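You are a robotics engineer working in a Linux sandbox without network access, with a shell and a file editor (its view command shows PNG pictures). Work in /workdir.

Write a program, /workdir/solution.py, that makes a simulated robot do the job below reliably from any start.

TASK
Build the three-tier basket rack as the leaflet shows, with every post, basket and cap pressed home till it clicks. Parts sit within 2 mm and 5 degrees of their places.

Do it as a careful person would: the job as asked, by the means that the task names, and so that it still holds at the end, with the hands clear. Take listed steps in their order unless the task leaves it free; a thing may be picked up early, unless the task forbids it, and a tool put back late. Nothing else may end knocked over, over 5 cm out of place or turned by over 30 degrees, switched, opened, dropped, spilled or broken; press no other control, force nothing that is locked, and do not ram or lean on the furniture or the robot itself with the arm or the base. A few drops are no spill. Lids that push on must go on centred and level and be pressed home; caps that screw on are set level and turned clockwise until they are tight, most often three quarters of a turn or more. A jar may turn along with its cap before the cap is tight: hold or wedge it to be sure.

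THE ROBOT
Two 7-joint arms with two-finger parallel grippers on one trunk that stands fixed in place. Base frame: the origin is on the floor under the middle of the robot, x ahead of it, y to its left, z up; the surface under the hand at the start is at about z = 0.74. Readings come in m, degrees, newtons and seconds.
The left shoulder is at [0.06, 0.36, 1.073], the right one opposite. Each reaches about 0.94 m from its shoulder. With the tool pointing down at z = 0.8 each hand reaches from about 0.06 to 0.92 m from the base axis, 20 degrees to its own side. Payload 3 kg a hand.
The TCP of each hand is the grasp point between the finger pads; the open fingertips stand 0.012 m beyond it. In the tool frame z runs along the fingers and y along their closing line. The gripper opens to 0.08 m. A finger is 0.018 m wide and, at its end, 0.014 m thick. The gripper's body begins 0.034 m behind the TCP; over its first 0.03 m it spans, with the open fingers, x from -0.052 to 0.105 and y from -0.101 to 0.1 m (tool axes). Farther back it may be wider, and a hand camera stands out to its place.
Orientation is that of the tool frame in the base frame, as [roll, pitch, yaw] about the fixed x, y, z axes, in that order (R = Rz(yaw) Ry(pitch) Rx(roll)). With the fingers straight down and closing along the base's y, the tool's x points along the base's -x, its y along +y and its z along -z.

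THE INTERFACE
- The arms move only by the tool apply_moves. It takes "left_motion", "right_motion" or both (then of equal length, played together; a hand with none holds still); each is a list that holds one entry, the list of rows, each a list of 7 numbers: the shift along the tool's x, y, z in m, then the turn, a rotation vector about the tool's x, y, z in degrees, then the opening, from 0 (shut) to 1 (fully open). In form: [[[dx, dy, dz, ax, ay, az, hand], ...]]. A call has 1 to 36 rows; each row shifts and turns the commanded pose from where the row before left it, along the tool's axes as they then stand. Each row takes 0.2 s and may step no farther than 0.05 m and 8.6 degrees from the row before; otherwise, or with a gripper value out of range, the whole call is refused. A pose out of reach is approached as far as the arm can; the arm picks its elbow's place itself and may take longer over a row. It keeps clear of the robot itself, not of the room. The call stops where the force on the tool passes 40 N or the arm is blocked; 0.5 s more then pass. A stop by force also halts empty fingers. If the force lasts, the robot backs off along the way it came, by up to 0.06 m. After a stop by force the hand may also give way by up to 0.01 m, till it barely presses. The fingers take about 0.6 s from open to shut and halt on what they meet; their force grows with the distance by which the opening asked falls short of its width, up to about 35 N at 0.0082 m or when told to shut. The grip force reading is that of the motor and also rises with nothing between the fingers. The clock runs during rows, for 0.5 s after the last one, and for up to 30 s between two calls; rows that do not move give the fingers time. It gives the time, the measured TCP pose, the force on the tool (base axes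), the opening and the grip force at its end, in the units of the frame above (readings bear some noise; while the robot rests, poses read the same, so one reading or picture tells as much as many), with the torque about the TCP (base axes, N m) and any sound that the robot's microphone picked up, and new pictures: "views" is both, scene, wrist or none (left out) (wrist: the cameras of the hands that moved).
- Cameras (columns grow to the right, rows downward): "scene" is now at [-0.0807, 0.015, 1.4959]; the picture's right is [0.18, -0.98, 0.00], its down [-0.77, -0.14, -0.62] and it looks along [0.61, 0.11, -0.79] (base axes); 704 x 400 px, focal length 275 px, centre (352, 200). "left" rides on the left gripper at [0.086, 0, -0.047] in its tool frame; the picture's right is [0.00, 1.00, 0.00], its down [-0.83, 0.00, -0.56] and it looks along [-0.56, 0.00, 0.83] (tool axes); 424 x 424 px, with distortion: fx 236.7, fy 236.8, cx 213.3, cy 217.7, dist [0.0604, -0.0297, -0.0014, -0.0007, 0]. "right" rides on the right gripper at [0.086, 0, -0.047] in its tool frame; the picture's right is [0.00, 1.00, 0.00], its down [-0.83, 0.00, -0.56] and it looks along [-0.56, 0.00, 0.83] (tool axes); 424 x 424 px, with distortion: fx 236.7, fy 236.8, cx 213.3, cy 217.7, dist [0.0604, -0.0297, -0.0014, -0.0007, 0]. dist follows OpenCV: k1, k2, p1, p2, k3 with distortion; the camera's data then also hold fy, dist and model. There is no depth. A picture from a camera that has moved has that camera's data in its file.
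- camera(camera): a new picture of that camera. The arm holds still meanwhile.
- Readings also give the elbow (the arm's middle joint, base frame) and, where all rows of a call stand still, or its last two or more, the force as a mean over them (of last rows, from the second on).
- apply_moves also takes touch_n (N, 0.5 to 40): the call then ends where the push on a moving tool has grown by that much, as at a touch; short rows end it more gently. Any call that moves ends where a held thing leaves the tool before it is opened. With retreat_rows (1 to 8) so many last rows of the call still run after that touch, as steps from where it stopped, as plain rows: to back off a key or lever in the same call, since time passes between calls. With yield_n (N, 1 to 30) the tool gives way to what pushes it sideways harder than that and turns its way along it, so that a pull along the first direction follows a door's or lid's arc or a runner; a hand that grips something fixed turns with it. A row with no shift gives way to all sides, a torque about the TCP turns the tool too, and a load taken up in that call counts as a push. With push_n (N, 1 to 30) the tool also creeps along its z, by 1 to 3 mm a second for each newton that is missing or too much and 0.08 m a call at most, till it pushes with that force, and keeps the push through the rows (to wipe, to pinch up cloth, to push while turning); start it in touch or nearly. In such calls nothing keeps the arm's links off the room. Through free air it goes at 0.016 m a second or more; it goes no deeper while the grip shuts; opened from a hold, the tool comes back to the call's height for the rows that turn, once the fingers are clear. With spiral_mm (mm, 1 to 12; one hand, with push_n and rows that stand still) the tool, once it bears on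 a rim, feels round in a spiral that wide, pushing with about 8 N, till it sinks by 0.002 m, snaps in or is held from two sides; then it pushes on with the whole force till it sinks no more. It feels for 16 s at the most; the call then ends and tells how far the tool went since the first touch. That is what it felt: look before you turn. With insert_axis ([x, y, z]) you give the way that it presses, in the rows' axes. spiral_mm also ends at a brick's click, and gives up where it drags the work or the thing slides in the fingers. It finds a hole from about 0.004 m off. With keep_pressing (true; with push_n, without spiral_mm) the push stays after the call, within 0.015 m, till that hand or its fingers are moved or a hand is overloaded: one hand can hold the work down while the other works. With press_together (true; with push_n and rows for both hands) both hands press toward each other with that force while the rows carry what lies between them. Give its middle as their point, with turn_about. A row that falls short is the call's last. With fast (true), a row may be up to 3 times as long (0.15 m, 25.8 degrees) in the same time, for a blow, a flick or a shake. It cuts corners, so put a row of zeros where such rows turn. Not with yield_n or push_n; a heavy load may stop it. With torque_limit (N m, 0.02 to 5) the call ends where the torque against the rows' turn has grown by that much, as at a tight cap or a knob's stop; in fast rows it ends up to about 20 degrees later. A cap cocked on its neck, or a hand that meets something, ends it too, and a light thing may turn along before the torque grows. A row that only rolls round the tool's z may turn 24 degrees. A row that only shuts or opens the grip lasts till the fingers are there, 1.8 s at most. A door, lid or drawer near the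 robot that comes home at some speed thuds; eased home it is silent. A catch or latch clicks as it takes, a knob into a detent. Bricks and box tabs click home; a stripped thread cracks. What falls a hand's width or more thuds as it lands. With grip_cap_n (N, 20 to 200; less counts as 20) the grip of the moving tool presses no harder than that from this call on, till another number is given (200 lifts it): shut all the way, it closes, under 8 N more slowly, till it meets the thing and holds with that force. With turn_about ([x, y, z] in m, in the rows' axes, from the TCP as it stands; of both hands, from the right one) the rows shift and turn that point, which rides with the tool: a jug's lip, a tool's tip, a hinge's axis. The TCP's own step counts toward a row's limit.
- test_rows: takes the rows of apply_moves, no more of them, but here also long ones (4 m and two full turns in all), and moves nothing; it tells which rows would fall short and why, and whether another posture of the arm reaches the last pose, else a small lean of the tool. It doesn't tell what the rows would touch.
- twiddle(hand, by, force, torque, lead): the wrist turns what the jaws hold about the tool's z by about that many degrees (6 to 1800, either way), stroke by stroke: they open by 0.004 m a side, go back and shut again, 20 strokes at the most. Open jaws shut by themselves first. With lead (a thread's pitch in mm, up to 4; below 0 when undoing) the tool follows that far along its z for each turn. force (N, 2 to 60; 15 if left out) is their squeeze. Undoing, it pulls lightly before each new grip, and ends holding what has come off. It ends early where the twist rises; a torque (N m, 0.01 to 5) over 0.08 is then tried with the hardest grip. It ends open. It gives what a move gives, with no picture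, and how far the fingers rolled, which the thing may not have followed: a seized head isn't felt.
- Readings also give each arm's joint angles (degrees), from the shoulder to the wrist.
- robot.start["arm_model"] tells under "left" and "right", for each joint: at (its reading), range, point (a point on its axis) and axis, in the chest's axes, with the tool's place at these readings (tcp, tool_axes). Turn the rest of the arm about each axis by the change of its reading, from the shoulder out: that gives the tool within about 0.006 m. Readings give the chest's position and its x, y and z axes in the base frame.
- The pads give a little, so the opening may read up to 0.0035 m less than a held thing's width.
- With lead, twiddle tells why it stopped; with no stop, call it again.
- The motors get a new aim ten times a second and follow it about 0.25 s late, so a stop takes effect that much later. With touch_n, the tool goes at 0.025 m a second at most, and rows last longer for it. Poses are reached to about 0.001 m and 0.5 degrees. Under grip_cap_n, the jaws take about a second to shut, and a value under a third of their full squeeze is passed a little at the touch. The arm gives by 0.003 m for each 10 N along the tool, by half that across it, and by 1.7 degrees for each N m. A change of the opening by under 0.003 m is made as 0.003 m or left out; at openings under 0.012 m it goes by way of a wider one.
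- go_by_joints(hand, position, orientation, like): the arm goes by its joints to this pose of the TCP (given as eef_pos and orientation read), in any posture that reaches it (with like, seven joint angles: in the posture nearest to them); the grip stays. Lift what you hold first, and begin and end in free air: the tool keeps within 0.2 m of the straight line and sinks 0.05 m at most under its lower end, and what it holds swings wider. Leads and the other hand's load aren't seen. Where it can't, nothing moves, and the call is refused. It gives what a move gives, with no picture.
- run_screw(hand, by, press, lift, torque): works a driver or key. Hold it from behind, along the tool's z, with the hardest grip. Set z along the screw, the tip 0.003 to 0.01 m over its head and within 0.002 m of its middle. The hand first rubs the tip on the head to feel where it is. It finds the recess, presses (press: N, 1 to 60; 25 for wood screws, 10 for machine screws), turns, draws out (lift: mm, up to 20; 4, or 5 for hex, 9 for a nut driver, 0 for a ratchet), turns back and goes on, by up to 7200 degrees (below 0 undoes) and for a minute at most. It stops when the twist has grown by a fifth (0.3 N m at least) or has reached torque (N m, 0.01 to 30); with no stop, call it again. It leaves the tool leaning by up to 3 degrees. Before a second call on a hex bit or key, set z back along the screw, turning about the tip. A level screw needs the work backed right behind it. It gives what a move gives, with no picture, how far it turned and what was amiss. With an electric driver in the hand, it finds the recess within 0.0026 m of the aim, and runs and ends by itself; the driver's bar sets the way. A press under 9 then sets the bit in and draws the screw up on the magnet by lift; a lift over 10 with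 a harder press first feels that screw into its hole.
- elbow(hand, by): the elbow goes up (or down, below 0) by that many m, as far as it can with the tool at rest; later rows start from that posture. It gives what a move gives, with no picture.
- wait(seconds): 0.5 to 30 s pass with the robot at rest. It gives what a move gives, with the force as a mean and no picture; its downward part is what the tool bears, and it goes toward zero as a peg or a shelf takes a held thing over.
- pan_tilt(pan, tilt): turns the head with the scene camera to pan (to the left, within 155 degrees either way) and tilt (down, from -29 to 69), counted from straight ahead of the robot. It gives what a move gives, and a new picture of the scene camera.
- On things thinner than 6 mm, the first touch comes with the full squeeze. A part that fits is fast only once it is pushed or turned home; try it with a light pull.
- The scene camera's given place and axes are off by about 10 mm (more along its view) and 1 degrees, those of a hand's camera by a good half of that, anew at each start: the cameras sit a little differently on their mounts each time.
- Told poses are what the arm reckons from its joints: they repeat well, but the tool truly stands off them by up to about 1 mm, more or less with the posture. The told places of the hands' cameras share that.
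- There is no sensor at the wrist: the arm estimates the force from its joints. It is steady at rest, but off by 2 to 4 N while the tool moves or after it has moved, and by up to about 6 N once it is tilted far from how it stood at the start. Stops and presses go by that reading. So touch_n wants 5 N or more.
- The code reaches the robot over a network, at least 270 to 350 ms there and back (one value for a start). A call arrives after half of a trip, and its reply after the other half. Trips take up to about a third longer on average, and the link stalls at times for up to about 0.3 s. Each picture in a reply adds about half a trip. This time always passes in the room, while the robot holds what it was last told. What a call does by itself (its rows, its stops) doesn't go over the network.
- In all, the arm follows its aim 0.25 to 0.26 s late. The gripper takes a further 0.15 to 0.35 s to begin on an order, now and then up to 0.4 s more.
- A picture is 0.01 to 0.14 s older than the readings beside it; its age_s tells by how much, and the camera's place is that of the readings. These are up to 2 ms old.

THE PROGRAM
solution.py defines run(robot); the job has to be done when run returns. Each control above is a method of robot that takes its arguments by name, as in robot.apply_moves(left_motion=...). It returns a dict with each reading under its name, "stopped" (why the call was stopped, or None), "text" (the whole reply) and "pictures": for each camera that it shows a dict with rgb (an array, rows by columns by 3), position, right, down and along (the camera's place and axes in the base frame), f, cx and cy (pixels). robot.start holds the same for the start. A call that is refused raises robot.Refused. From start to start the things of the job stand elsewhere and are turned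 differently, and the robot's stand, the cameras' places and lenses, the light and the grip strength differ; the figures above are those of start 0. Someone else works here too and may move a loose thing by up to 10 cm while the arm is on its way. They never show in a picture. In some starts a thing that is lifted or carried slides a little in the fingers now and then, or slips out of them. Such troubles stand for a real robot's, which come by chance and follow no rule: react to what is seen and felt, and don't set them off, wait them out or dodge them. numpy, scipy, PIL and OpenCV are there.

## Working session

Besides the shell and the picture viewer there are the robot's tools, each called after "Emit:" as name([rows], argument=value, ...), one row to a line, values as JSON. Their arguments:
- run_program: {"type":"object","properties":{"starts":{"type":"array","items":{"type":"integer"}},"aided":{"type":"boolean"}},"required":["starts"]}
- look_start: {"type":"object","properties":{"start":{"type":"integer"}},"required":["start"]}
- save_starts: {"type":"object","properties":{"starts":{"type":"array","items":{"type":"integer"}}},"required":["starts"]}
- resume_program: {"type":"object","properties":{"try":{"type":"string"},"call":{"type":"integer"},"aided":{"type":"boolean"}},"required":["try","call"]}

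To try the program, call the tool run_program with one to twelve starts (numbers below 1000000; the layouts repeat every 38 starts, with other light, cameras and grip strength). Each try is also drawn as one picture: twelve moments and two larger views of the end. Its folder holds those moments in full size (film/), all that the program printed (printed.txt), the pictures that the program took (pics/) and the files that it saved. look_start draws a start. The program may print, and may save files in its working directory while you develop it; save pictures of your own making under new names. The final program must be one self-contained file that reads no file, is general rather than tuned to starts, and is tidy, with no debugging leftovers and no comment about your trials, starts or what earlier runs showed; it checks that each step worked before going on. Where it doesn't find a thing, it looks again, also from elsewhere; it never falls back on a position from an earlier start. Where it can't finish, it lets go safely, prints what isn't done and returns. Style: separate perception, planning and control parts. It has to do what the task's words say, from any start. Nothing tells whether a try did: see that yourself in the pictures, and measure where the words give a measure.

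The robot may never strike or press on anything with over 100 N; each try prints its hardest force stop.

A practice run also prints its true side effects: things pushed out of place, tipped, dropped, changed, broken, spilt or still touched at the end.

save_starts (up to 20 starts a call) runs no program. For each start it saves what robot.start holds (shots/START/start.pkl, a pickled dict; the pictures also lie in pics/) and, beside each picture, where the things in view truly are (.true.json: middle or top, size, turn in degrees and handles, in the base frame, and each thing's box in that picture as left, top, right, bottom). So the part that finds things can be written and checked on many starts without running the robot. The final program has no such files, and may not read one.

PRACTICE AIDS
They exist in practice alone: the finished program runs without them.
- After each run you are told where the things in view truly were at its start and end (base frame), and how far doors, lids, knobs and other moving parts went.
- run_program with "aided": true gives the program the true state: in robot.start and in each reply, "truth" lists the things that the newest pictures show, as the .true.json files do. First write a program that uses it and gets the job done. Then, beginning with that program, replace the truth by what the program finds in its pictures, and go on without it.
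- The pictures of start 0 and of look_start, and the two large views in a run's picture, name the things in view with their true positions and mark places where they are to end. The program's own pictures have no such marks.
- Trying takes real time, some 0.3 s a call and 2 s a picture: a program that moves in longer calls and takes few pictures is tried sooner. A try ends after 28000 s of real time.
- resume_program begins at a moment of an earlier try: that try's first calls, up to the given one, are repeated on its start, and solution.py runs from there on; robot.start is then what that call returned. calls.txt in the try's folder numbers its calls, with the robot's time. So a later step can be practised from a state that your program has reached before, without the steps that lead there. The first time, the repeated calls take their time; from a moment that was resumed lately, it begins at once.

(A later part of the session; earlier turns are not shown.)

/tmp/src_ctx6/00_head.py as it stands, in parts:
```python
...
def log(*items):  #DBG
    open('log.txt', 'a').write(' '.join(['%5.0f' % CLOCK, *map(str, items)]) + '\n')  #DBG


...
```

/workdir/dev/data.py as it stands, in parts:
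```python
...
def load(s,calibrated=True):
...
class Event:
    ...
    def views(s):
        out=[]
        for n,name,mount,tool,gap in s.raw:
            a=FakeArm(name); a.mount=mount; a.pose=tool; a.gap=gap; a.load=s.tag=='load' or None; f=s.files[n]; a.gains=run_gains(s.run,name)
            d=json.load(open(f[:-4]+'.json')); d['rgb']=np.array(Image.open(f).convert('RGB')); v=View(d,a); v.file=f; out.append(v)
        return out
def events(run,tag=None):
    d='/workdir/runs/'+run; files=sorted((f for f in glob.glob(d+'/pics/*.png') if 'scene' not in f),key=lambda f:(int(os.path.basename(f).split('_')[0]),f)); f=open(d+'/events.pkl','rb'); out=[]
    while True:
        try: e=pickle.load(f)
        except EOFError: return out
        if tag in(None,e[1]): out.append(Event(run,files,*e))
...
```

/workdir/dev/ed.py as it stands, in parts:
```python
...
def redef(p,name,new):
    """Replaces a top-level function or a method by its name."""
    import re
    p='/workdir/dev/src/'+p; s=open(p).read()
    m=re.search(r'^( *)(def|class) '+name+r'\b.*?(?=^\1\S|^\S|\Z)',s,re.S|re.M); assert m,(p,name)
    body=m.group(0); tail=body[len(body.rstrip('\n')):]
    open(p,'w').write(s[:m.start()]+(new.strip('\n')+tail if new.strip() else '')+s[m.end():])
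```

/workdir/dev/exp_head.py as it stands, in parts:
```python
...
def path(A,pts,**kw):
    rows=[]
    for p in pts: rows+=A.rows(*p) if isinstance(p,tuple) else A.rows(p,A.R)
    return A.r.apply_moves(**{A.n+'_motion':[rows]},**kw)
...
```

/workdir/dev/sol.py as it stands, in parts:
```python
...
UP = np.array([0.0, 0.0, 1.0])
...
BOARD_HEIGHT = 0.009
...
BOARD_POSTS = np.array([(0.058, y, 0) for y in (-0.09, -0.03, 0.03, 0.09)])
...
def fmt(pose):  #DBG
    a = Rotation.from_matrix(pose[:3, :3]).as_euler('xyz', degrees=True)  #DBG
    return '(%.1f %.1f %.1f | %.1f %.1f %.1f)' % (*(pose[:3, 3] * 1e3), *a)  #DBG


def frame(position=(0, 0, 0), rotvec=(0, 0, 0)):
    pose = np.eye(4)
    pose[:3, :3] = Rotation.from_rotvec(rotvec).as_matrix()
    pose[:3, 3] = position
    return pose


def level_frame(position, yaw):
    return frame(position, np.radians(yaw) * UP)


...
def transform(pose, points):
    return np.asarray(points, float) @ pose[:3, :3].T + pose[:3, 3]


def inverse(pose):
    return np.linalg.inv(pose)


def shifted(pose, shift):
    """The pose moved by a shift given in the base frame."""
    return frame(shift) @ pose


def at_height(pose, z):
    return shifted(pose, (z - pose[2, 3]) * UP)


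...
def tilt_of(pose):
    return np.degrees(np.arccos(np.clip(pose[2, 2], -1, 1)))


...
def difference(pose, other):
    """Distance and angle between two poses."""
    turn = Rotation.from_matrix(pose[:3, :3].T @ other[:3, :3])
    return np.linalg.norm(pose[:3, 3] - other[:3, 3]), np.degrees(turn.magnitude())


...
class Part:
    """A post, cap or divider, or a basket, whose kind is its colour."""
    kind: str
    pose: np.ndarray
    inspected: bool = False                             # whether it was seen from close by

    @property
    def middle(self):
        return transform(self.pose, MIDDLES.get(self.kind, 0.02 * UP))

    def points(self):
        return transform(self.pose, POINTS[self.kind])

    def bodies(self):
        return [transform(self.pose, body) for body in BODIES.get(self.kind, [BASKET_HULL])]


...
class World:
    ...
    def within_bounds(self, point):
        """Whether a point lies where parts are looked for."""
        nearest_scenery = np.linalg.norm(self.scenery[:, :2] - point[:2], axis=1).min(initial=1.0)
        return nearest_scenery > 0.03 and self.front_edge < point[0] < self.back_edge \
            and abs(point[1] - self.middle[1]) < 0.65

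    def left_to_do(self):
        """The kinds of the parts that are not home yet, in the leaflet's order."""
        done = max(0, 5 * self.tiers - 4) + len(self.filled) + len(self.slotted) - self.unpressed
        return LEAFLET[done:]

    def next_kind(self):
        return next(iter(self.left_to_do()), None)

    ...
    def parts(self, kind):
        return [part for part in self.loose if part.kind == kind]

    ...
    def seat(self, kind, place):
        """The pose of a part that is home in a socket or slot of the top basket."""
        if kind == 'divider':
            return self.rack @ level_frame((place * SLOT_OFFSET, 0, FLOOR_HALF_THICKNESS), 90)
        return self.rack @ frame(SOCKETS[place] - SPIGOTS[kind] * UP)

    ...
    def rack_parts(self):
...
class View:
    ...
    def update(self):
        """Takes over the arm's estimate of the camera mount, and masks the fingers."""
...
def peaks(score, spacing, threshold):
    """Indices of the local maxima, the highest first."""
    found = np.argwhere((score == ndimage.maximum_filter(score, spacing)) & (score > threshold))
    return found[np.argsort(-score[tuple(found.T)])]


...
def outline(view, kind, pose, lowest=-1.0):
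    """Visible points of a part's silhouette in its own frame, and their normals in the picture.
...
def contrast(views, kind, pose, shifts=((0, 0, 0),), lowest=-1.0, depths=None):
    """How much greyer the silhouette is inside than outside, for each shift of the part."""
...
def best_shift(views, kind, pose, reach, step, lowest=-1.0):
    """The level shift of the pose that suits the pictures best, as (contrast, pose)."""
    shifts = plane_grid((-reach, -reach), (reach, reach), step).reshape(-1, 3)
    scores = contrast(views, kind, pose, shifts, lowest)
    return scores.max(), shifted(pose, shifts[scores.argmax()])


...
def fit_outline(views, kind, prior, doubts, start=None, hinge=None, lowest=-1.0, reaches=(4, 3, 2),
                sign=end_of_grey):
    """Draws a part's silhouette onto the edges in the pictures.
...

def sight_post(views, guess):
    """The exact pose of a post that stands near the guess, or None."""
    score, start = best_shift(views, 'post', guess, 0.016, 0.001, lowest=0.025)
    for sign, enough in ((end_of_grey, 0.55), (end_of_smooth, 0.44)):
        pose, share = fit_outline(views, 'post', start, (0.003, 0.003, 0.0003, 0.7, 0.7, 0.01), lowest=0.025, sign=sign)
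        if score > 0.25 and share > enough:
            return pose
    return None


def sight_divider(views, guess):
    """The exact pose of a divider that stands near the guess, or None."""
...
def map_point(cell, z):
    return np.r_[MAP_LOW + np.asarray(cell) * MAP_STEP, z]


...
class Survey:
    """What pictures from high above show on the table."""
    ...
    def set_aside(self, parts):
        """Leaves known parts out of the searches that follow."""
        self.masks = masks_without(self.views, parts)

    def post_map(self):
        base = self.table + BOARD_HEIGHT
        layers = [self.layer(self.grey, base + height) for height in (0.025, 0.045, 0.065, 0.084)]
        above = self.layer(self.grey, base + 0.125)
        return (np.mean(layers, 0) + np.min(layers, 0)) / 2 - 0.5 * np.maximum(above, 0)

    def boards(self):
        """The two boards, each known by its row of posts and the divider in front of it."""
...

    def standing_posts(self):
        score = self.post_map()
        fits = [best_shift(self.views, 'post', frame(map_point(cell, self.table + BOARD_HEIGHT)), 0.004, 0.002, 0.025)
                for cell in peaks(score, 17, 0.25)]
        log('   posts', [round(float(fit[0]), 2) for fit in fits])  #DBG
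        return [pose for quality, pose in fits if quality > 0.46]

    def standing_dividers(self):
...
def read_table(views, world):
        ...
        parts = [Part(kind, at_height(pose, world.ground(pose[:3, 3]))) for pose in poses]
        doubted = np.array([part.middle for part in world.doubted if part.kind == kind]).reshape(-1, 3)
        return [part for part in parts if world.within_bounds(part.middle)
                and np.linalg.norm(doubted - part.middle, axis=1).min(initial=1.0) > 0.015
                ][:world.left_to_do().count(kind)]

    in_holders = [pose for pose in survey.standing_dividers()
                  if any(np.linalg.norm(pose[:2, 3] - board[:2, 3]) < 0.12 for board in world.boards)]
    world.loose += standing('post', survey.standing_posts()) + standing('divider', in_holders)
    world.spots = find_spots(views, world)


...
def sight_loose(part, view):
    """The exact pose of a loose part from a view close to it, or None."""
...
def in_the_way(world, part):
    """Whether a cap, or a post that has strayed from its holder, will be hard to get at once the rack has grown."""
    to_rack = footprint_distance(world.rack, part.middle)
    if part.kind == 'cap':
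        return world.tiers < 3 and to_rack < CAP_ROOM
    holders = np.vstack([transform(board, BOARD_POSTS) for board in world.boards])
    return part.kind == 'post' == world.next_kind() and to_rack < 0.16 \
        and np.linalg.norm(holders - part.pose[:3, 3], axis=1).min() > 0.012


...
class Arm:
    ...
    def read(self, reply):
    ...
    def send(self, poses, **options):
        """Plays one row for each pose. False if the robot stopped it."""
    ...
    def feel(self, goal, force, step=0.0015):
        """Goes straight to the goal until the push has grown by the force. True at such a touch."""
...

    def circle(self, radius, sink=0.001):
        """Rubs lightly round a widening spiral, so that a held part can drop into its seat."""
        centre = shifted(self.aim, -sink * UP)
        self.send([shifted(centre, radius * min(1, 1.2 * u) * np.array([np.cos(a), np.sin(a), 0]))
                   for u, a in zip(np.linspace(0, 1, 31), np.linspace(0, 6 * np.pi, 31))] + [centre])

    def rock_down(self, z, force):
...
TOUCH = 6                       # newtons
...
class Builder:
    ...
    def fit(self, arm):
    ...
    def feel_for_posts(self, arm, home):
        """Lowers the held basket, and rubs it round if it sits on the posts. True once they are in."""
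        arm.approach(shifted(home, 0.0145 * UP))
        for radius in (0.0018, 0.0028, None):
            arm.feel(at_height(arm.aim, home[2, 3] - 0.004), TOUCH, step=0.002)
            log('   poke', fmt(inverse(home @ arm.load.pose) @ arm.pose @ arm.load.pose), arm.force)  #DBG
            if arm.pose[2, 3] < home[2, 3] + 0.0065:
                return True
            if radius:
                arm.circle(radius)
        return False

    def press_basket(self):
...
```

View /tmp/m1.png

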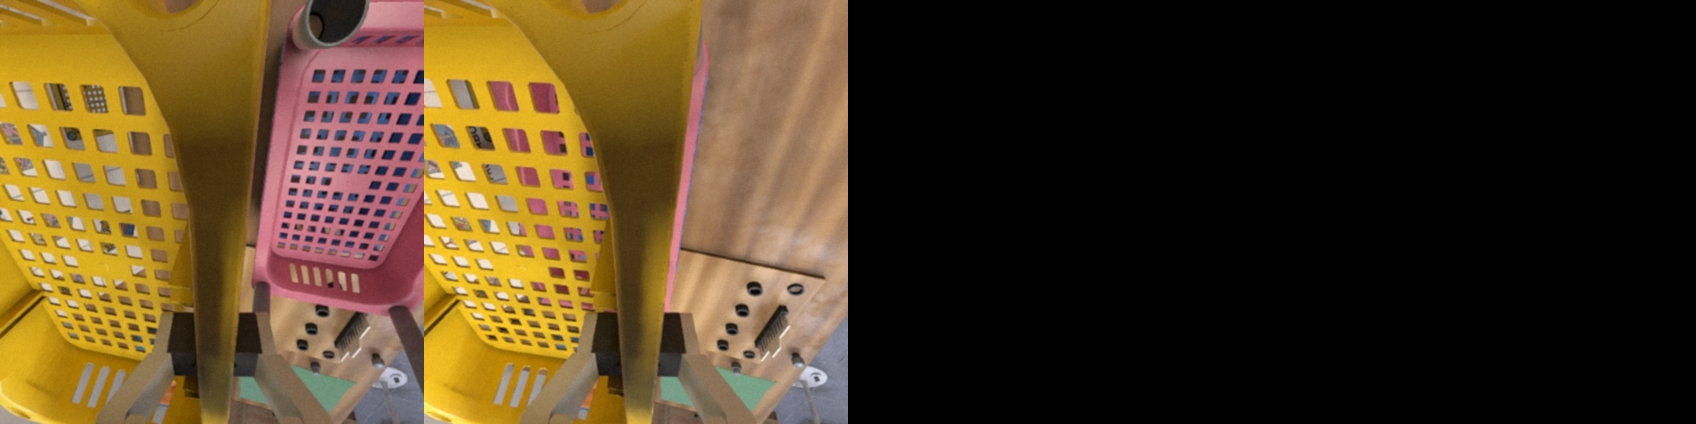

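```bash
cd /workdir/runs; cat > /tmp/pokes.py <<'EOF'
import glob,re,sys,collections
out=collections.Counter()
for d in sorted(x for p in sys.argv[1:] for x in glob.glob(f'/workdir/runs/{p}*')):
    kind=None; seq=[]
    def flush():
        global seq
        if seq:
            out[len(seq)]+=1
            if len(seq)>1: print(d.split('/')[-1],kind,' | '.join(seq))
        seq=[]
    for l in open(d+'/log.txt'):
        s=l[6:].strip()
        if s.startswith('fit '): flush(); kind=s[4:]
        elif s.startswith('peek'): flush()
        elif s.startswith('poke') and kind and kind.split()[0] in('pink','yellow'): seq.append(s[6:s.index('|')].strip())
    flush()
print(out)
EOF
python3 /tmp/pokes.py 03 04; cat ../dev/src/00_head.py | sed -n 1,75p; cat ../dev/src/04_shapes.py
```

```text
"""Builds the three-tier basket rack in the order of its leaflet.

Blue basket, four posts, pink basket, four posts, yellow basket, four caps, two dividers.
The file has four parts: geometry, perception, planning and control. Lengths are in metres,
angles in degrees unless they are rotation vectors, and poses are 4 x 4 matrices.
"""
import collections
import contextlib
import copy
import functools
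import itertools
from dataclasses import dataclass, field, replace

import cv2
import numpy as np
from scipy import ndimage
from scipy.optimize import least_squares, minimize
from scipy.spatial import cKDTree
from scipy.spatial.transform import Rotation

# ======================================================================================
# Geometry: the parts, the hand, and poses
# ======================================================================================

UP = np.array([0.0, 0.0, 1.0])
TABLE_GUESS = 0.74
BOARD_HEIGHT = 0.009
LEAFLET_HEIGHT, TUB_HEIGHT = 0.3, 0.11

# A basket's frame lies in the middle of its perforated floor, with x along its length.
BASKET_HALF, FLOOR_HALF = np.array([0.116, 0.074]), np.array([0.096, 0.056])
HOLE_PITCH = np.array([0.013464, 0.0132])
HOLE_INDEX = np.array([(i, j) for i in np.arange(13) - 6 for j in np.arange(8) - 3.5
                       if not (i == 0 and abs(j) < 1)])
HOLES = np.column_stack([HOLE_INDEX * HOLE_PITCH, np.zeros(len(HOLE_INDEX))])
SOCKET_HEIGHT = 0.044
SOCKETS = np.array([(x * 0.1044, y * 0.0623, SOCKET_HEIGHT) for x in (1, -1) for y in (1, -1)])
RIM_HEIGHT, RIM_MIDDLE = 0.037, 0.0682
SLOT_OFFSET = 0.0337
WALL_SLOPE, WALL_MIDDLE = 12, (0.0675, 0.0304)          # of a long wall together with its skirt
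FLOOR_HALF_THICKNESS = 0.0015
FOOT_HEIGHT = 0.010
TIER_PITCH = 0.088

# Posts and caps have their frame at the tip of the spigot, with z along their axis.
# A profile is a list of (radius, height) rings.
POST_PROFILE = np.array([(0.007, 0.001), (0.007, 0.012), (0.0083, 0.012), (0.0083, 0.088)])
CAP_PROFILE = np.array([(0.0069, 0), (0.0069, 0.010), (0.0107, 0.010), (0.0101, 0.021),
                        (0.007, 0.023), (0.002, 0.024)])
POST_LENGTH, POST_RADIUS = 0.088, 0.0083
SPIGOTS = {'post': 0.012, 'cap': 0.010}
ON_THE_RIM = {'post': 0.0115, 'cap': 0.0106}            # height over home of a part that misses its socket

# A divider's frame lies in the middle of its lower edge, with x along that edge.
DIVIDER_HEIGHT, DIVIDER_SHOULDER = 0.050, 0.037

# A board's frame lies under the middle of its divider, with x pointing to the row of posts.
BOARD_LOW, BOARD_HIGH = np.array([-0.031, -0.134]), np.array([0.259, 0.134])
BOARD_POSTS = np.array([(0.058, y, 0) for y in (-0.09, -0.03, 0.03, 0.09)])
BOARD_RINGS = np.array([(0.003, y, 0) for y in (-0.105, 0.105)])

SHOULDERS = {'left': np.array([0.06, 0.36, 1.073]), 'right': np.array([0.06, -0.36, 1.073])}
SIDES = {'left': 1, 'right': -1}
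FULL_GAP = 0.08
FINGERTIP = 0.012
CAMERA_PLACE = np.array([0.086, 0.0, -0.047])
FINGERS_DOWN = np.diag([-1.0, 1.0, -1.0])


CLOCK = 0  #DBG
import pickle; PICTURES = itertools.count()  #DBG
def plain(x): return [plain(i) for i in x] if isinstance(x, list) else (type(x).__name__, {k: plain(v) for k, v in vars(x).items()}) if hasattr(x, '__dataclass_fields__') else x  #DBG
def dump(tag, views, **data): pickle.dump((CLOCK, tag, [(v.number, v.arm.name, v.arm.mount, v.tool, v.gap) for v in views if v], data), open('events.pkl', 'ab'))  #DBG


# ======================================================================================
# Geometry: shapes, and what is known about the table
# ======================================================================================

def box(low, high):
    return np.array(list(itertools.product(*zip(low, high))), float)


def rings(profile, count=24):
    angles = np.arange(count) * 2 * np.pi / count
    return np.array([(r * np.cos(a), r * np.sin(a), z) for r, z in profile for a in angles])


def plate(*edges):
    """A thin upright plate through the given (half width, height) edges."""
    return np.array([(x * half, y, z) for half, z in edges for x in (1, -1) for y in (0.001, -0.001)])


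BASKET_CORNERS = np.pad(box(-BASKET_HALF, BASKET_HALF), ((0, 0), (0, 1)))
BASKET_HULL = np.vstack([box((-0.116, -0.068, 0.026), (0.116, 0.068, SOCKET_HEIGHT)),
                         box((-0.110, -0.074, 0.026), (0.110, 0.074, SOCKET_HEIGHT)),
                         box((*-FLOOR_HALF, -0.001), (*FLOOR_HALF, 0.0))])

# The two convex pieces of each part. Of a cap in the shade, only the top may stand out.
BODIES = {'post': [rings(POST_PROFILE[:2]), rings(POST_PROFILE[2:])],
          'cap': [rings(CAP_PROFILE[:2]), rings(CAP_PROFILE[2:])],
          'cap in ring': [rings([(0.0105, 0), (0.0105, 0.006)]), rings(CAP_PROFILE[2:])],
          'cap top': [rings(CAP_PROFILE[3:]), rings(CAP_PROFILE[4:])],
          'divider': [plate((0.0525, 0), (0.058, DIVIDER_SHOULDER)),
                      plate((0.022, DIVIDER_SHOULDER), (0.016, DIVIDER_HEIGHT))]}
MIDDLES = {kind: np.vstack(bodies)[:, 2].max() / 2 * UP for kind, bodies in BODIES.items()}

Traceback (most recent call last):
  File "/tmp/pokes.py", line 11, in <module>
    for l in open(d+'/log.txt'):
             ~~~~^^^^^^^^^^^^^^
FileNotFoundError: [Errno 2] No such file or directory: '/workdir/runs/031_start23/log.txt'
```

```bash
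cd /workdir/runs; sed -i "s/^    kind=None; seq=\[\]/    kind=None; seq=[]\n    if not glob.glob(d+'\/log.txt'): continue/" /tmp/pokes.py; python3 /tmp/pokes.py 029 03 04 | cut -c1-150; grep -h -A1 "peek" 039*/log.txt 041*/log.txt | grep held | head -0; grep -h "poke" 041_start2*/log.txt | head -0
```

```text
032_start1 pink left -0.8 -0.8 10.6 | -0.9 -0.6 6.2
032_start1 yellow right 0.5 -0.6 10.8 | 0.4 -1.2 1.5
032_start11 yellow right -0.3 -0.6 10.9 | 0.2 -0.8 2.4
034_start106 pink left -0.5 -0.3 10.5 | -0.5 0.8 2.0
034_start76 pink left 0.4 0.9 11.4 | 0.4 0.1 3.3
034_start84 pink left 0.2 -0.4 10.5 | 0.5 0.0 2.6
034_start88 pink left -0.6 -0.7 10.4 | -0.4 -0.3 1.8
034_start91 pink left 0.3 0.7 10.0 | 0.5 1.2 1.4
035_start12 pink left -0.5 -0.0 11.0 | -0.2 0.3 1.9
035_start18 yellow right -0.5 0.6 11.8 | -0.5 0.6 2.8
035_start21 pink left -0.3 -0.3 9.8 | -0.7 -0.8 1.0
035_start5 pink left 0.1 0.5 11.4 | -0.2 0.5 2.5
035_start8 pink right -0.0 -0.8 12.2 | 0.0 -0.7 4.1
035_start8 yellow right -0.0 0.1 9.6 | -0.5 0.2 1.0
035_start9 pink left -1.0 -0.3 11.7 | -0.7 -0.5 2.8
036_start118 yellow right 0.1 -0.1 11.9 | 0.3 0.1 3.0
036_start130 pink left 0.1 1.0 9.1 | -0.1 0.2 5.8
036_start133 pink left -1.3 0.1 10.0 | -0.8 -0.2 10.2 | -1.0 0.5 2.5
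036_start134 pink left 0.1 0.2 10.8 | -0.3 1.0 3.1
036_start137 yellow right 0.5 0.3 8.8 | -0.2 0.1 2.5
036_start148 yellow right 0.8 0.2 7.1 | 0.2 0.8 2.8
039_start158 yellow right 0.7 -0.1 10.7 | 0.3 -0.1 2.5
039_start165 yellow right 0.2 0.3 10.9 | 0.7 -0.1 2.2
039_start166 pink left 0.0 -0.2 9.9 | 0.2 -0.6 0.7
039_start168 pink left 0.8 -0.8 11.8 | 0.1 -0.0 3.0
039_start168 yellow right 0.1 -0.5 9.4 | -0.2 -0.6 1.7
039_start175 pink left 0.9 -0.8 11.0 | -0.3 -0.6 3.1
039_start175 yellow right -0.1 -0.4 11.9 | 0.2 -0.3 9.7 | -0.5 -1.0 3.7
039_start183 pink left 0.0 0.5 9.5 | -0.5 0.3 2.0
039_start189 pink left -1.5 0.1 9.5 | -1.1 -0.8 7.5 | -0.6 -0.3 4.2
041_start190 pink left -0.6 0.2 9.7 | -0.0 -1.1 1.8
041_start194 pink left 0.0 0.4 10.1 | -0.2 0.1 2.1
041_start194 yellow right 0.3 -0.2 11.7 | 0.7 -0.1 2.4
041_start196 yellow right 1.0 -0.3 11.1 | 0.2 -0.4 11.3 | 1.1 0.0 3.3
041_start197 pink left -0.0 -0.3 10.8 | -0.2 -0.0 2.6
041_start206 pink left -0.2 -0.5 10.2 | -0.1 0.3 1.7
041_start213 pink left 0.2 -0.2 10.1 | -0.1 0.1 2.4
041_start215 pink left -0.1 0.3 11.5 | 0.2 1.3 2.3
041_start215 yellow right -1.0 -0.4 11.1 | -0.9 0.1 7.9 | -1.4 -0.8 7.2
041_start215 yellow right 0.6 0.1 7.4 | 1.3 0.1 2.6
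041_start219 pink left 0.3 -0.4 10.6 | -0.3 -0.1 2.4
041_start219 yellow right -0.8 0.9 11.6 | 0.3 1.3 2.3
041_start220 pink left -0.2 -0.4 10.2 | 0.0 -0.1 6.5
041_start221 yellow right 0.5 1.1 11.2 | 0.3 1.1 2.8
Counter({1: 64, 2: 39, 3: 5})
```

```bash
cd /workdir/dev; cat > /tmp/a.py <<'EOF'
from data import *
from multiprocessing import Pool
def one(run):
    full,empty=[],[]
    try: E=events(run,'survey')
    except Exception: return full,empty
    for i,e in enumerate(E):
        w=e.world
        if not w.boards: continue
        first=i==0; none=w.left_to_do().count('post')==0
        if not(first or none): continue
        V=e.views; H=np.vstack([transform(b,BOARD_POSTS) for b in w.boards])
        for h in H:
            q,p=best_shift(V,'post',frame(h),.004,.002,.025)
            c=sorted([float(contrast([v],'post',p,lowest=.025)[0]) for v in V if len(outline(v,'post',p,.025)[0])>10])[::-1] or [0]
            (full if first else empty).append((q,np.mean(c[:max(2,(len(c)+1)//2)])))
    return full,empty
runs=[os.path.basename(d) for p in ('036','039','041') for d in glob.glob(f'/workdir/runs/{p}*')]
R=Pool(2).map(one,runs)
F=np.array(sum((r[0] for r in R),[])); Z=np.array(sum((r[1] for r in R),[]))
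print(len(F),len(Z))
for k in (0,1): print('full',np.sort(F[:,k])[:12].round(2),'empty',np.sort(Z[:,k])[::-1][:12].round(2))
EOF
time ./py -W ignore /tmp/a.py
```

```text
288 344
full [0.43 0.49 0.5  0.52 0.53 0.53 0.53 0.55 0.55 0.55 0.56 0.56] empty [0.23 0.22 0.22 0.21 0.21 0.2  0.2  0.2  0.19 0.19 0.19 0.19]
full [0.64 0.65 0.65 0.66 0.66 0.67 0.67 0.67 0.68 0.68 0.69 0.69] empty [0.41 0.39 0.38 0.35 0.35 0.35 0.34 0.34 0.34 0.34 0.34 0.34]
real	0m15.292s
user	0m25.842s
sys	0m2.098s
```

```bash
cd /workdir/dev; ./pe <<'EOF'
sub('13_survey.py','''    def standing_posts(self):
        score = self.post_map()
        fits = [best_shift(self.views, 'post', frame(map_point(cell, self.table + BOARD_HEIGHT)), 0.004, 0.002, 0.025)
                for cell in peaks(score, 17, 0.25)]
        log('   posts', [round(float(fit[0]), 2) for fit in fits])  #DBG
        return [pose for quality, pose in fits if quality > 0.46]
''','''    def standing_posts(self, holders):
        """The posts in their holders and, on better evidence, those that stand elsewhere."""
        found = [map_point(cell, self.table + BOARD_HEIGHT) for cell in peaks(self.post_map(), 17, 0.25)]
        places = [(point, 0.33) for point in holders] + \\
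                 [(point, 0.46) for point in found if np.linalg.norm(holders - point, axis=1).min() > 0.02]
        fits = [(*best_shift(self.views, 'post', frame(point), 0.006, 0.002, 0.025), enough) for point, enough in places]
        log('   posts', [round(float(fit[0]), 2) for fit in fits])  #DBG
        return [pose for quality, pose, enough in fits if quality > enough]
''')
sub('13_survey.py','survey.standing_posts())','survey.standing_posts(world.holders))')
sub('05_world.py','''    @property
    def back_edge(self):''','''    @property
    def holders(self):
        """The places of the posts on the boards."""
        return np.vstack([transform(board, BOARD_POSTS) for board in self.boards])

    @property
    def back_edge(self):''')
sub('22_plans.py','''    holders = np.vstack([transform(board, BOARD_POSTS) for board in world.boards])
    return part.kind == 'post' == world.next_kind() and to_rack < 0.16 \\
        and np.linalg.norm(holders - part.pose[:3, 3], axis=1).min() > 0.012
''','''    return part.kind == 'post' == world.next_kind() and to_rack < 0.16 \\
        and np.linalg.norm(world.holders - part.pose[:3, 3], axis=1).min() > 0.012
''')
redef('12_parts.py','sight_post','''def sight_post(views, guess):
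    """The exact pose of a post that stands near the guess, or None."""
    starts = [best_shift(views, 'post', guess, reach, 0.001, lowest=0.025) for reach in (0.003, 0.016)]
    for sign, enough in ((end_of_grey, 0.55), (end_of_smooth, 0.44)):
        fits = [fit_outline(views, 'post', start, (0.003, 0.003, 0.0003, 0.7, 0.7, 0.01), lowest=0.025, sign=sign)
                for score, start in starts if score > 0.25]
        pose, share = max(fits, key=lambda fit: fit[1], default=(None, 0.0))
        if share > enough:
            return pose
    return None
''')
sub('30_arm.py','''    def circle(self, radius, sink=0.001):
        """Rubs lightly round a widening spiral, so that a held part can drop into its seat."""
        centre = shifted(self.aim, -sink * UP)
        self.send([shifted(centre, radius * min(1, 1.2 * u) * np.array([np.cos(a), np.sin(a), 0]))
                   for u, a in zip(np.linspace(0, 1, 31), np.linspace(0, 6 * np.pi, 31))] + [centre])
''','''    def wiggle(self, radius, turn, heights):
        """Goes round a widening spiral, turning to and fro, between two heights over the present one.

        That lets a held basket drop onto its posts, or come free of them.
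        """
        centre, u = self.aim[:3, 3], np.linspace(0, 1, 31)
        radii, angles = radius * np.r_[np.minimum(1, 1.2 * u), 0], 6 * np.pi * np.r_[u, 0]
        shifts = np.column_stack([radii * np.cos(angles), radii * np.sin(angles), np.linspace(*heights, 32)])
        self.send([level_frame(centre + shift, yaw) @ frame(-centre) @ self.aim
                   for shift, yaw in zip(shifts, turn * np.sin(2 * angles / 3))])
''')
sub('40_job.py','''        for radius in (0.0018, 0.0028, None):
            arm.feel(at_height(arm.aim, home[2, 3] - 0.004), TOUCH, step=0.002)
            log('   poke', fmt(inverse(home @ arm.load.pose) @ arm.pose @ arm.load.pose), arm.force)  #DBG
            if arm.pose[2, 3] < home[2, 3] + 0.0065:
                return True
            if radius:
                arm.circle(radius)
        return False
''','''        for radius, turn in ((0, 0), (0.0018, 0), (0.0028, 0), (0.0018, 1.2), (0.003, 2)):
            if radius:
                arm.wiggle(radius, turn, (-0.001, -0.001))
            arm.feel(at_height(arm.aim, home[2, 3] - 0.004), TOUCH, step=0.002)
            log('   poke', fmt(inverse(home @ arm.load.pose) @ arm.pose @ arm.load.pose), arm.force)  #DBG
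            if arm.pose[2, 3] < home[2, 3] + 0.0065:
                return True
        arm.wiggle(0.0015, 1, (0.002, 0.02))
        return False
''')
EOF
cat > /tmp/a.py <<'EOF'
from data import *
import sol
sol.log=lambda *a:None
from multiprocessing import Pool
def one(run):
    out=[]
    for e in events(run,'locate'):
        if e.part.kind=='post' and tilt_of(e.part.pose)<2.5:
            r=sight_loose(e.part,e.views[0])
            if (r is None)!=(e.result is None) or (r is not None and difference(r,e.result)[0]>.0008): out.append(f'{run} {e.clock} {fmt(e.part.pose)} old {e.result is not None and fmt(e.result)} new {r is not None and fmt(r)}')
    for e in events(run,'survey'):
        w=e.world
        if not w.boards: continue
        s=Survey(e.views,w.table); s.set_aside(w.rack_parts()); P=[p for p in s.standing_posts(w.holders) if w.within_bounds(p[:3,3])][:w.left_to_do().count('post')]
        old=[p.pose for p in w.parts('post')]
        if len(P)!=len(old) or any(min(difference(p,o)[0] for o in old)>.012 for p in P): out.append(f'{run} survey {e.clock} old {len(old)} new {len(P)}')
    return out
runs=[os.path.basename(d) for p in ('034','036','039','041') for d in glob.glob(f'/workdir/runs/{p}*')]
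for r in Pool(2).imap(one,runs):
    for l in r: print(l)
EOF
time ./py -W ignore /tmp/a.py
```

```text
034_start91 1206.2 (574.0 -274.0 749.1 | 0.0 0.0 0.0) old False new (573.9 -275.0 749.1 | -0.1 -0.1 0.0)
034_start91 survey 1245.8 old 2 new 3
034_start91 survey 1608.1 old 0 new 1
034_start91 survey 1820.6 old 0 new 1
034_start81 640.5 (601.0 -148.0 749.0 | 0.0 0.0 0.0) old False new (602.4 -149.6 748.9 | 0.1 -0.0 -0.0)
034_start81 975.4 (601.0 -149.0 749.0 | 0.0 0.0 0.0) old False new (602.7 -149.6 748.9 | 0.1 -0.1 -0.0)
034_start81 survey 679.0 old 1 new 2
034_start81 survey 1015.8 old 0 new 1
036_start120 survey 87.7 old 7 new 8
036_start121 508.9 (661.0 -242.0 749.0 | 0.0 0.0 0.0) old (671.9 -242.3 749.0 | -0.2 0.1 -0.0) new (663.1 -242.4 749.0 | -0.2 -0.1 0.0)
039_start183 300.7 (577.0 -392.0 749.1 | 0.0 0.0 0.0) old (577.2 -391.4 749.1 | 0.1 -0.0 -0.0) new (578.3 -391.0 749.1 | -0.1 -0.1 0.0)
041_start197 545.3 (663.0 -242.0 749.1 | 0.0 0.0 0.0) old (673.6 -241.1 749.1 | -0.0 0.0 -0.0) new (663.9 -241.1 749.1 | 0.0 -0.2 -0.0)
041_start219 survey 93.2 old 7 new 8
real	2m32.676s
user	4m53.475s
sys	0m2.786s
```

```bash
cd /workdir/runs; for d in 03[2-9]* 04*; do s=${d##*start}; if [ $((s%38)) = 4 ] && [ -f $d/log.txt ]; then echo $d $(grep -c "grip divider" $d/log.txt) $(grep -c "pick divider" $d/log.txt); fi; done; grep -h "fell short" 03[2-9]*/printed.txt 04*/printed.txt | sort | uniq -c; grep -l "fell short" 03[2-9]*/printed.txt 04*/printed.txt; python3 - <<'EOF'
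import json
o=[]
for s in range(38):
    T=json.load(open(f'/workdir/shots/{s}/pics/000_scene.true.json'))['things']
    for t in T:
        if 'divider' in t['name']:
            x,y=t['centre'][:2]; o.append((round(((x-.06)**2+(abs(y)-.36)**2)**.5-.088,3),s,round(x,3),round(y,3)))
print(sorted(o)[:10])
EOF
sed -n 290,296p 041_start194/log.txt | cut -c1-100; awk '$2>1051 && $2<1067' 041_start194/calls.txt | tr '\n' ';'
```

```text
032_start4 0 0
036_start118 0 0
037_start118 0 0
039_start156 0 0
041_start194 2 5
      4 Trying again: the left arm fell short of its goal.
      4 Trying again: the right arm fell short of its goal.
036_start118/printed.txt
039_start166/printed.txt
041_start194/printed.txt
[(0.184, 4, 0.332, -0.355), (0.204, 4, 0.332, 0.255), (0.239, 11, 0.382, -0.305), (0.247, 16, 0.389, 0.422), (0.259, 11, 0.4, 0.289), (0.269, 2, 0.417, 0.363), (0.269, 16, 0.382, -0.205), (0.284, 3, 0.43, 0.401), (0.284, 21, 0.432, 0.355), (0.284, 24, 0.432, -0.355)]
 1048    elbow right 0.07 -> 0.04 [ -7. -31. -14.]
 1051    locate divider (330.0 252.0 748.9 | 0.0 0.0 92.0) -> (331.3 255.3 749.0 | -0.0 0.1 90.4)
 1051    grasp left fit 16.57 [-90.   0.   0.] 0.032
 1057    follow 0.93 (330.5 255.3 749.0 | 0.0 0.0 90.0)
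 1057    locate divider (331.3 255.3 749.0 | -0.0 0.1 90.4) -> (330.5 255.3 749.0 | 0.0 0.0 90.0)
 1063    off 0 47.8 0.4 (330.5 255.4 859.0 | 180.0 0.0 90.0) [97.7, -3.6, -85.3, 173.4, -27.3, 7.7, 
 1063 TROUBLE the left arm fell short of its goal
716 1051.2 s camera;717 1051.7 s test_rows;718 1054.3 s apply_moves;719 1054.6 s test_rows;720 1057.0 s apply_moves;721 1057.4 s camera;722 1059.3 s apply_moves;723 1061.4 s apply_moves;724 1062.6 s apply_moves;725 1063.0 s test_rows;726 1064.6 s apply_moves;727 1064.9 s test_rows;728 1066.3 s apply_moves;729 1066.7 s test_rows;
```

```bash
cd /workdir/runs; cat > /tmp/slips.py <<'EOF'
import glob,sys,collections
G=collections.Counter(); S=collections.Counter(); n=0; full=0
for d in sorted(glob.glob('/workdir/runs/0[2-9]*/log.txt')):
    L=open(d).read().split('\n'); kind=None; g=[]; s=[]
    if any('INJECT' in l for l in L) and 0: continue
    for l in L:
        t=l[6:].strip()
        if t.startswith('grip '): kind=t.split()[1]; kind='basket' if kind in('blue','pink','yellow') else kind; g.append(kind)
        if 'held thing left' in t: s.append((len(g),kind))
    G.update(g); S.update(k for _,k in s); n+=1; full+='divider' in g
    if s: print(d.split('/')[-2],len(g),g.count('divider'),' '.join(f'{i}{k[0] if k else k}' for i,k in s),end=' | ')
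print(); print(n,full,G,S)
EOF
python3 /tmp/slips.py
```

```text
024_start23 18 1 12b | 024_start4 19 0 3b | 032_start23 17 0 11p 14c | 032_start4 3 0 2c | 032_start72 14 0 14b | 033_start66 5 0 4c | 034_start79 16 0 4p | 034_start81 12 0 12p | 036_start120 18 0 1b 18c | 036_start121 11 0 11p | 036_start137 20 2 13c | 039_start165 21 2 7p | 039_start166 13 0 9p 12b | 039_start175 23 0 6p 15c | 039_start184 21 2 3p 7p | 040_start175 7 2 4c | 041_start190 26 2 12c | 041_start194 23 2 17c | 041_start220 23 2 13b 20c | 
95 37 Counter({'post': 839, 'cap': 457, 'basket': 259, 'divider': 72}) Counter({'cap': 10, 'post': 9, 'basket': 6})
```

```bash
cd /workdir/runs; cat > /tmp/slips2.py <<'EOF'
import glob,re,numpy as np
def v(s): return np.array([float(x) for x in re.search(r'\((-?[\d.]+ -?[\d.]+ -?[\d.]+) \|',s).group(1).split()])
for d in sorted(glob.glob('/workdir/runs/0[3-9]*/log.txt')):
    rack=pick=None
    for l in open(d):
        t=l[6:].strip()
        if t.startswith('pick'): pick=v(t)
        if t.startswith(('site (','rack (')): rack=v(t)
        if t.startswith('grip '): t0=float(l[:5]); kind=t.split()[1]
        if 'held thing left' in t and rack is not None:
            p=v(t); print(kind,int(float(l[:5])-t0),'s',re.search(r'row \d+',t).group(),'from pick',int(np.linalg.norm((p-pick)[:2])),'to rack',int(np.linalg.norm((p-rack)[:2])),'z',int(p[2]),end=' ; ')
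EOF
python3 /tmp/slips2.py; cd ../dev; sed -n 76,161p src/00_head.py | grep -v "^$" | grep -A7 "def tool_pose\|def tool_angles\|def axis_frame"
```

```text
post 3 s row 6 from pick 147 to rack 256 z 956 ; cap 5 s row 13 from pick 356 to rack 165 z 1043 ; cap 5 s row 4 from pick 13 to rack 101 z 898 ; yellow 4 s row 6 from pick 67 to rack 377 z 1049 ; post 8 s row 5 from pick 231 to rack 391 z 857 ; post 4 s row 10 from pick 135 to rack 122 z 985 ; blue 7 s row 5 from pick 92 to rack 60 z 863 ; cap 14 s row 3 from pick 459 to rack 154 z 1071 ; post 5 s row 4 from pick 184 to rack 160 z 983 ; cap 4 s row 4 from pick 85 to rack 355 z 829 ; post 4 s row 7 from pick 167 to rack 213 z 881 ; post 5 s row 7 from pick 169 to rack 216 z 881 ; yellow 8 s row 5 from pick 166 to rack 191 z 1028 ; post 4 s row 7 from pick 111 to rack 284 z 942 ; cap 7 s row 5 from pick 296 to rack 169 z 1019 ; post 2 s row 4 from pick 2 to rack 224 z 849 ; post 7 s row 5 from pick 261 to rack 168 z 895 ; cap 5 s row 8 from pick 130 to rack 163 z 986 ; cap 5 s row 9 from pick 96 to rack 232 z 963 ; yellow 4 s row 6 from pick 30 to rack 365 z 920 ; cap 8 s row 9 from pick 390 to rack 61 z 1023 ; def axis_frame(position, axis):
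    """The frame at position whose z is the given axis."""
    hinge = np.cross(UP, axis)
    sine = np.linalg.norm(hinge)
    return frame(position, np.arctan2(sine, axis[2]) * (hinge / sine if sine > 1e-9 else np.eye(3)[0]))
def transform(pose, points):
    return np.asarray(points, float) @ pose[:3, :3].T + pose[:3, 3]
def inverse(pose):
--
def tool_pose(position, yaw=0.0, lean=0.0, roll=0.0):
    """Fingers down, turned by yaw; a positive lean raises the side of the hand camera."""
    pose = level_frame(position, yaw)
    pose[:3, :3] = pose[:3, :3] @ FINGERS_DOWN
    return pose @ frame(rotvec=np.radians([roll, lean, 0]))
def tool_angles(pose):
    """The yaw, lean and roll that tool_pose takes to give this orientation."""
    _, _, z, w = Rotation.from_matrix(pose[:3, :3] @ FINGERS_DOWN).as_quat()
    yaw = wrap(np.degrees(2 * np.arctan2(z, w)))
    swing = Rotation.from_matrix(tool_pose((0, 0, 0), yaw)[:3, :3].T @ pose[:3, :3])
    roll, lean, _ = swing.as_rotvec(degrees=True)
    return np.array([yaw, lean, roll])
```

```bash
cd /workdir/dev; cat resume.py; grep -n "pick divider" ../runs/041_start204/log.txt ../runs/041_start196/log.txt ../runs/041_start206/log.txt ../runs/041_start213/log.txt | cut -c1-110; grep -v "^$" src/10_view.py | sed -n '/^class View/,$p' | grep -v DBG | head -90
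```

```text
"""resume.py RUN CLOCK [experiment.py] [call]: writes a solution.py that takes up the state dumped last before CLOCK."""
import sys,pickle,base64,subprocess,zlib
run,clock=sys.argv[1],float(sys.argv[2]); f=open(f'/workdir/runs/{run}/events.pkl','rb'); best=None
while True:
    try: e=pickle.load(f)
    except EOFError: break
    if e[1]=='state' and e[0]<=clock+.6: best=e
calls=[l.split() for l in open(f'/workdir/runs/{run}/calls.txt') if l[0].isdigit() or l.lstrip()[:1].isdigit()]
call=min((c for c in calls if c[3]!='camera'),key=lambda c:abs(float(c[1])-best[0]))
body=open(sys.argv[3]).read() if len(sys.argv)>3 and sys.argv[3]!='-' else 'def experiment(b, robot):\n    b.build(); b.finish(); print("left", b.world.left_to_do())\n'
open('/tmp/tail.py','w').write(f'''import base64,zlib
STATE=pickle.loads(zlib.decompress(base64.b64decode("{base64.b64encode(zlib.compress(pickle.dumps(best[3]))).decode()}")))
def unplain(x):
    if isinstance(x,list): return [unplain(i) for i in x]
    if isinstance(x,tuple) and len(x)==2 and x[0] in('World','Part'):
        cls={{'World':World,'Part':Part}}[x[0]]; return cls(**{{k:unplain(v) for k,v in x[1].items() if k in cls.__dataclass_fields__}})
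    return x
{body}
def run(robot):
    robot.start.setdefault('pictures',{{}})
    b=Builder(robot); b.world=unplain(STATE['world']); b.surveyed=STATE['surveyed']; b.calibrated=set(SIDES); b.surveys=1; b.first_views=[]
    for n,(mount,load,gap,aim,opening) in STATE['arms'].items():
        a=b.arms[n]; a.mount,a.load,a.held_gap,a.opening=mount,unplain(load),gap,opening; a.taken_at=shifted(aim,-.025*UP)
        if difference(aim,a.pose)[0]<.002: a.aim=aim
    experiment(b,robot)
''')
subprocess.run(['python3','/workdir/dev/build.py','/tmp/tail.py'])
print('state at',best[0],'-> call',call[:4])
../runs/041_start204/log.txt:210:  750 pick divider (483.0 -252.0 749.0 | 0.0 0.0 88.0)
../runs/041_start204/log.txt:225:  816 pick divider (492.0 372.0 749.0 | 0.0 0.0 88.0)
../runs/041_start196/log.txt:234:  875 pick divider (483.0 -351.0 748.8 | 0.0 0.0 92.0)
../runs/041_start196/log.txt:248:  934 pick divider (480.0 255.0 748.8 | 0.0 0.0 88.0)
../runs/041_start206/log.txt:268:  968 pick divider (381.0 -207.0 748.7 | 0.0 0.0 88.0)
../runs/041_start206/log.txt:282: 1031 pick divider (387.0 426.0 748.7 | 0.0 0.0 88.0)
../runs/041_start213/log.txt:219:  781 pick divider (654.0 348.0 748.6 | 0.0 0.0 92.0)
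../runs/041_start213/log.txt:232:  839 pick divider (627.0 -261.0 748.6 | 0.0 0.0 88.0)
class View:
    """A picture of a hand camera, placed with the arm's current estimate of its mount."""
    def __init__(self, picture, arm):
        self.arm, self.tool, self.gap = arm, arm.pose.copy(), arm.gap
        self.rgb = np.array(picture['rgb'], np.float32)
        arm.gains = white_balance(self.rgb) if arm.gains is None else arm.gains
        self.rgb *= 1 if arm.gains is None else arm.gains
        axes = np.column_stack([picture['right'], picture['down'], picture['along']])
        self.told = frame(picture['position'], Rotation.from_matrix(axes).as_rotvec())
        self.focal = np.array([picture['f'], picture.get('fy', picture['f'])], float)
        self.centre = np.array([picture['cx'], picture['cy']], float)
        self.distortion = np.array(picture.get('dist', np.zeros(5)), float)
        red, green, blue = np.moveaxis(self.rgb, 2, 0)
        self.light = (red + green + blue) / 3
        total = 3 * self.light + 40
        self.warmth, self.rosiness = (red - blue) / total, (red - 2 * green + blue) / total
        self.unglared = 1 - 0.65 * ramp(self.light, 165, 235)
        self.colour = np.dstack([self.warmth, self.rosiness, 0.25 * np.log(self.light + 15)])
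        self.find_wood_and_grey()
        self.update()
    def find_wood_and_grey(self):
        """Soft masks of bare wood and of colourless things, with the wood as the white balance."""
        woody = (np.abs(self.warmth - 0.22) < 0.09) & (np.abs(self.rosiness) < 0.05)
        warmth, rosiness, light = (np.median(image[woody]) if woody.sum() > 2000 else usual for
                                   image, usual in ((self.warmth, 0.2), (self.rosiness, 0), (self.light, 110)))
        cooler = warmth - self.warmth
        neutral = 1 - ramp(np.abs(self.rosiness - rosiness), 0.04, 0.10)
        self.wood = neutral * (1 - ramp(np.abs(cooler), 0.08, 0.13))
        self.grey = neutral * ramp(cooler, 0.03, 0.16) * (1 - ramp(cooler, 0.28, 0.36))
        self.pale = self.grey * ramp(self.light / light, 0.55, 1.0)
    def update(self):
        """Takes over the arm's estimate of the camera mount, and masks the fingers."""
        self.camera = self.told @ frame(self.arm.mount[:3], self.arm.mount[3:])
        self.position = self.camera[:3, 3]
        pieces = [transform(self.tool, piece) for side in (1, -1)
                  for piece in finger_corners(self.gap, side)]
        margin = 3 if self.arm.mount.any() else 31
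        self.clear = 1 - cv2.dilate(self.silhouette(*pieces), np.ones((margin, margin)))
    def past(self, load):
        """This view without what a held part hides."""
        if load is None:
            return self
        view = copy.copy(self)
        hidden = self.silhouette(*(transform(self.tool, body) for body in load.bodies()))
        view.clear = self.clear * (1 - cv2.dilate(hidden, np.ones((5, 5))))
        return view
    def project(self, points, camera=None):
        camera = self.camera if camera is None else camera
        local = (np.asarray(points, float) - camera[:3, 3]) @ camera[:3, :3]
        depth = np.maximum(local[..., 2], 1e-4)
        x, y = local[..., 0] / depth, local[..., 1] / depth
        k1, k2, p1, p2, _ = self.distortion
        r2 = np.minimum(x * x + y * y, 2.5)
        radial, inside = 1 + k1 * r2 + k2 * r2 * r2, r2 < 2.5
        u = x * radial + inside * (2 * p1 * x * y + p2 * (r2 + 2 * x * x))
        v = y * radial + inside * (p1 * (r2 + 2 * y * y) + 2 * p2 * x * y)
        return np.clip(np.stack([u, v], -1) * self.focal + self.centre, -5000, 5000)
    def rays(self, pixels):
        matrix = np.array([[self.focal[0], 0, self.centre[0]], [0, self.focal[1], self.centre[1]],
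                           [0, 0, 1]])
        flat = cv2.undistortPoints(np.asarray(pixels, float).reshape(-1, 1, 2), matrix,
                                   self.distortion).reshape(-1, 2)
        return unit(np.column_stack([flat, np.ones(len(flat))]) @ self.camera[:3, :3].T)
    def on_plane(self, pixels, z):
        rays = self.rays(pixels)
        return self.position + rays * ((z - self.position[2]) / np.minimum(rays[:, 2:], -0.05))
    def sample(self, image, points):
        """The image's values where the points appear; zero outside the picture."""
        return sample_pixels(image, self.project(points))
    def sees(self, points):
        return self.sample(self.clear, points) > 0.99
    def silhouette(self, *bodies):
        """The picture mask of convex bodies, each given by its corners."""
        mask = np.zeros(self.light.shape, np.uint8)
        for corners in filter(len, map(self.cut_to_front, bodies)):
            hull = cv2.convexHull(np.round(self.project(corners) * 16).astype(np.int32))
            cv2.fillConvexPoly(mask, hull, 1, shift=4)
        return mask.astype(np.float32)
    def cut_to_front(self, corners):
        """Points that span as much of a convex body as lies in front of the camera."""
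        depth = (corners - self.position) @ self.camera[:3, 2] - 0.012
        front, back = depth > 0, depth <= 0
        shares = depth[front, None] / (depth[front, None] - depth[back])
        cuts = corners[front, None] + shares[..., None] * (corners[back] - corners[front, None])
        return np.vstack([corners[front], cuts.reshape(-1, 3)])
    def tint(self, colour):
        """An image that is high on a basket of this colour, and low on what shows through its holes."""
        hue = {'blue': -self.warmth, 'pink': self.rosiness, 'yellow': -self.rosiness}[colour] / self.unglared
        return hue * np.minimum((self.light + 10) / (blur(self.light, 6) + 10), 1)
    def coloured(self, colour):
```

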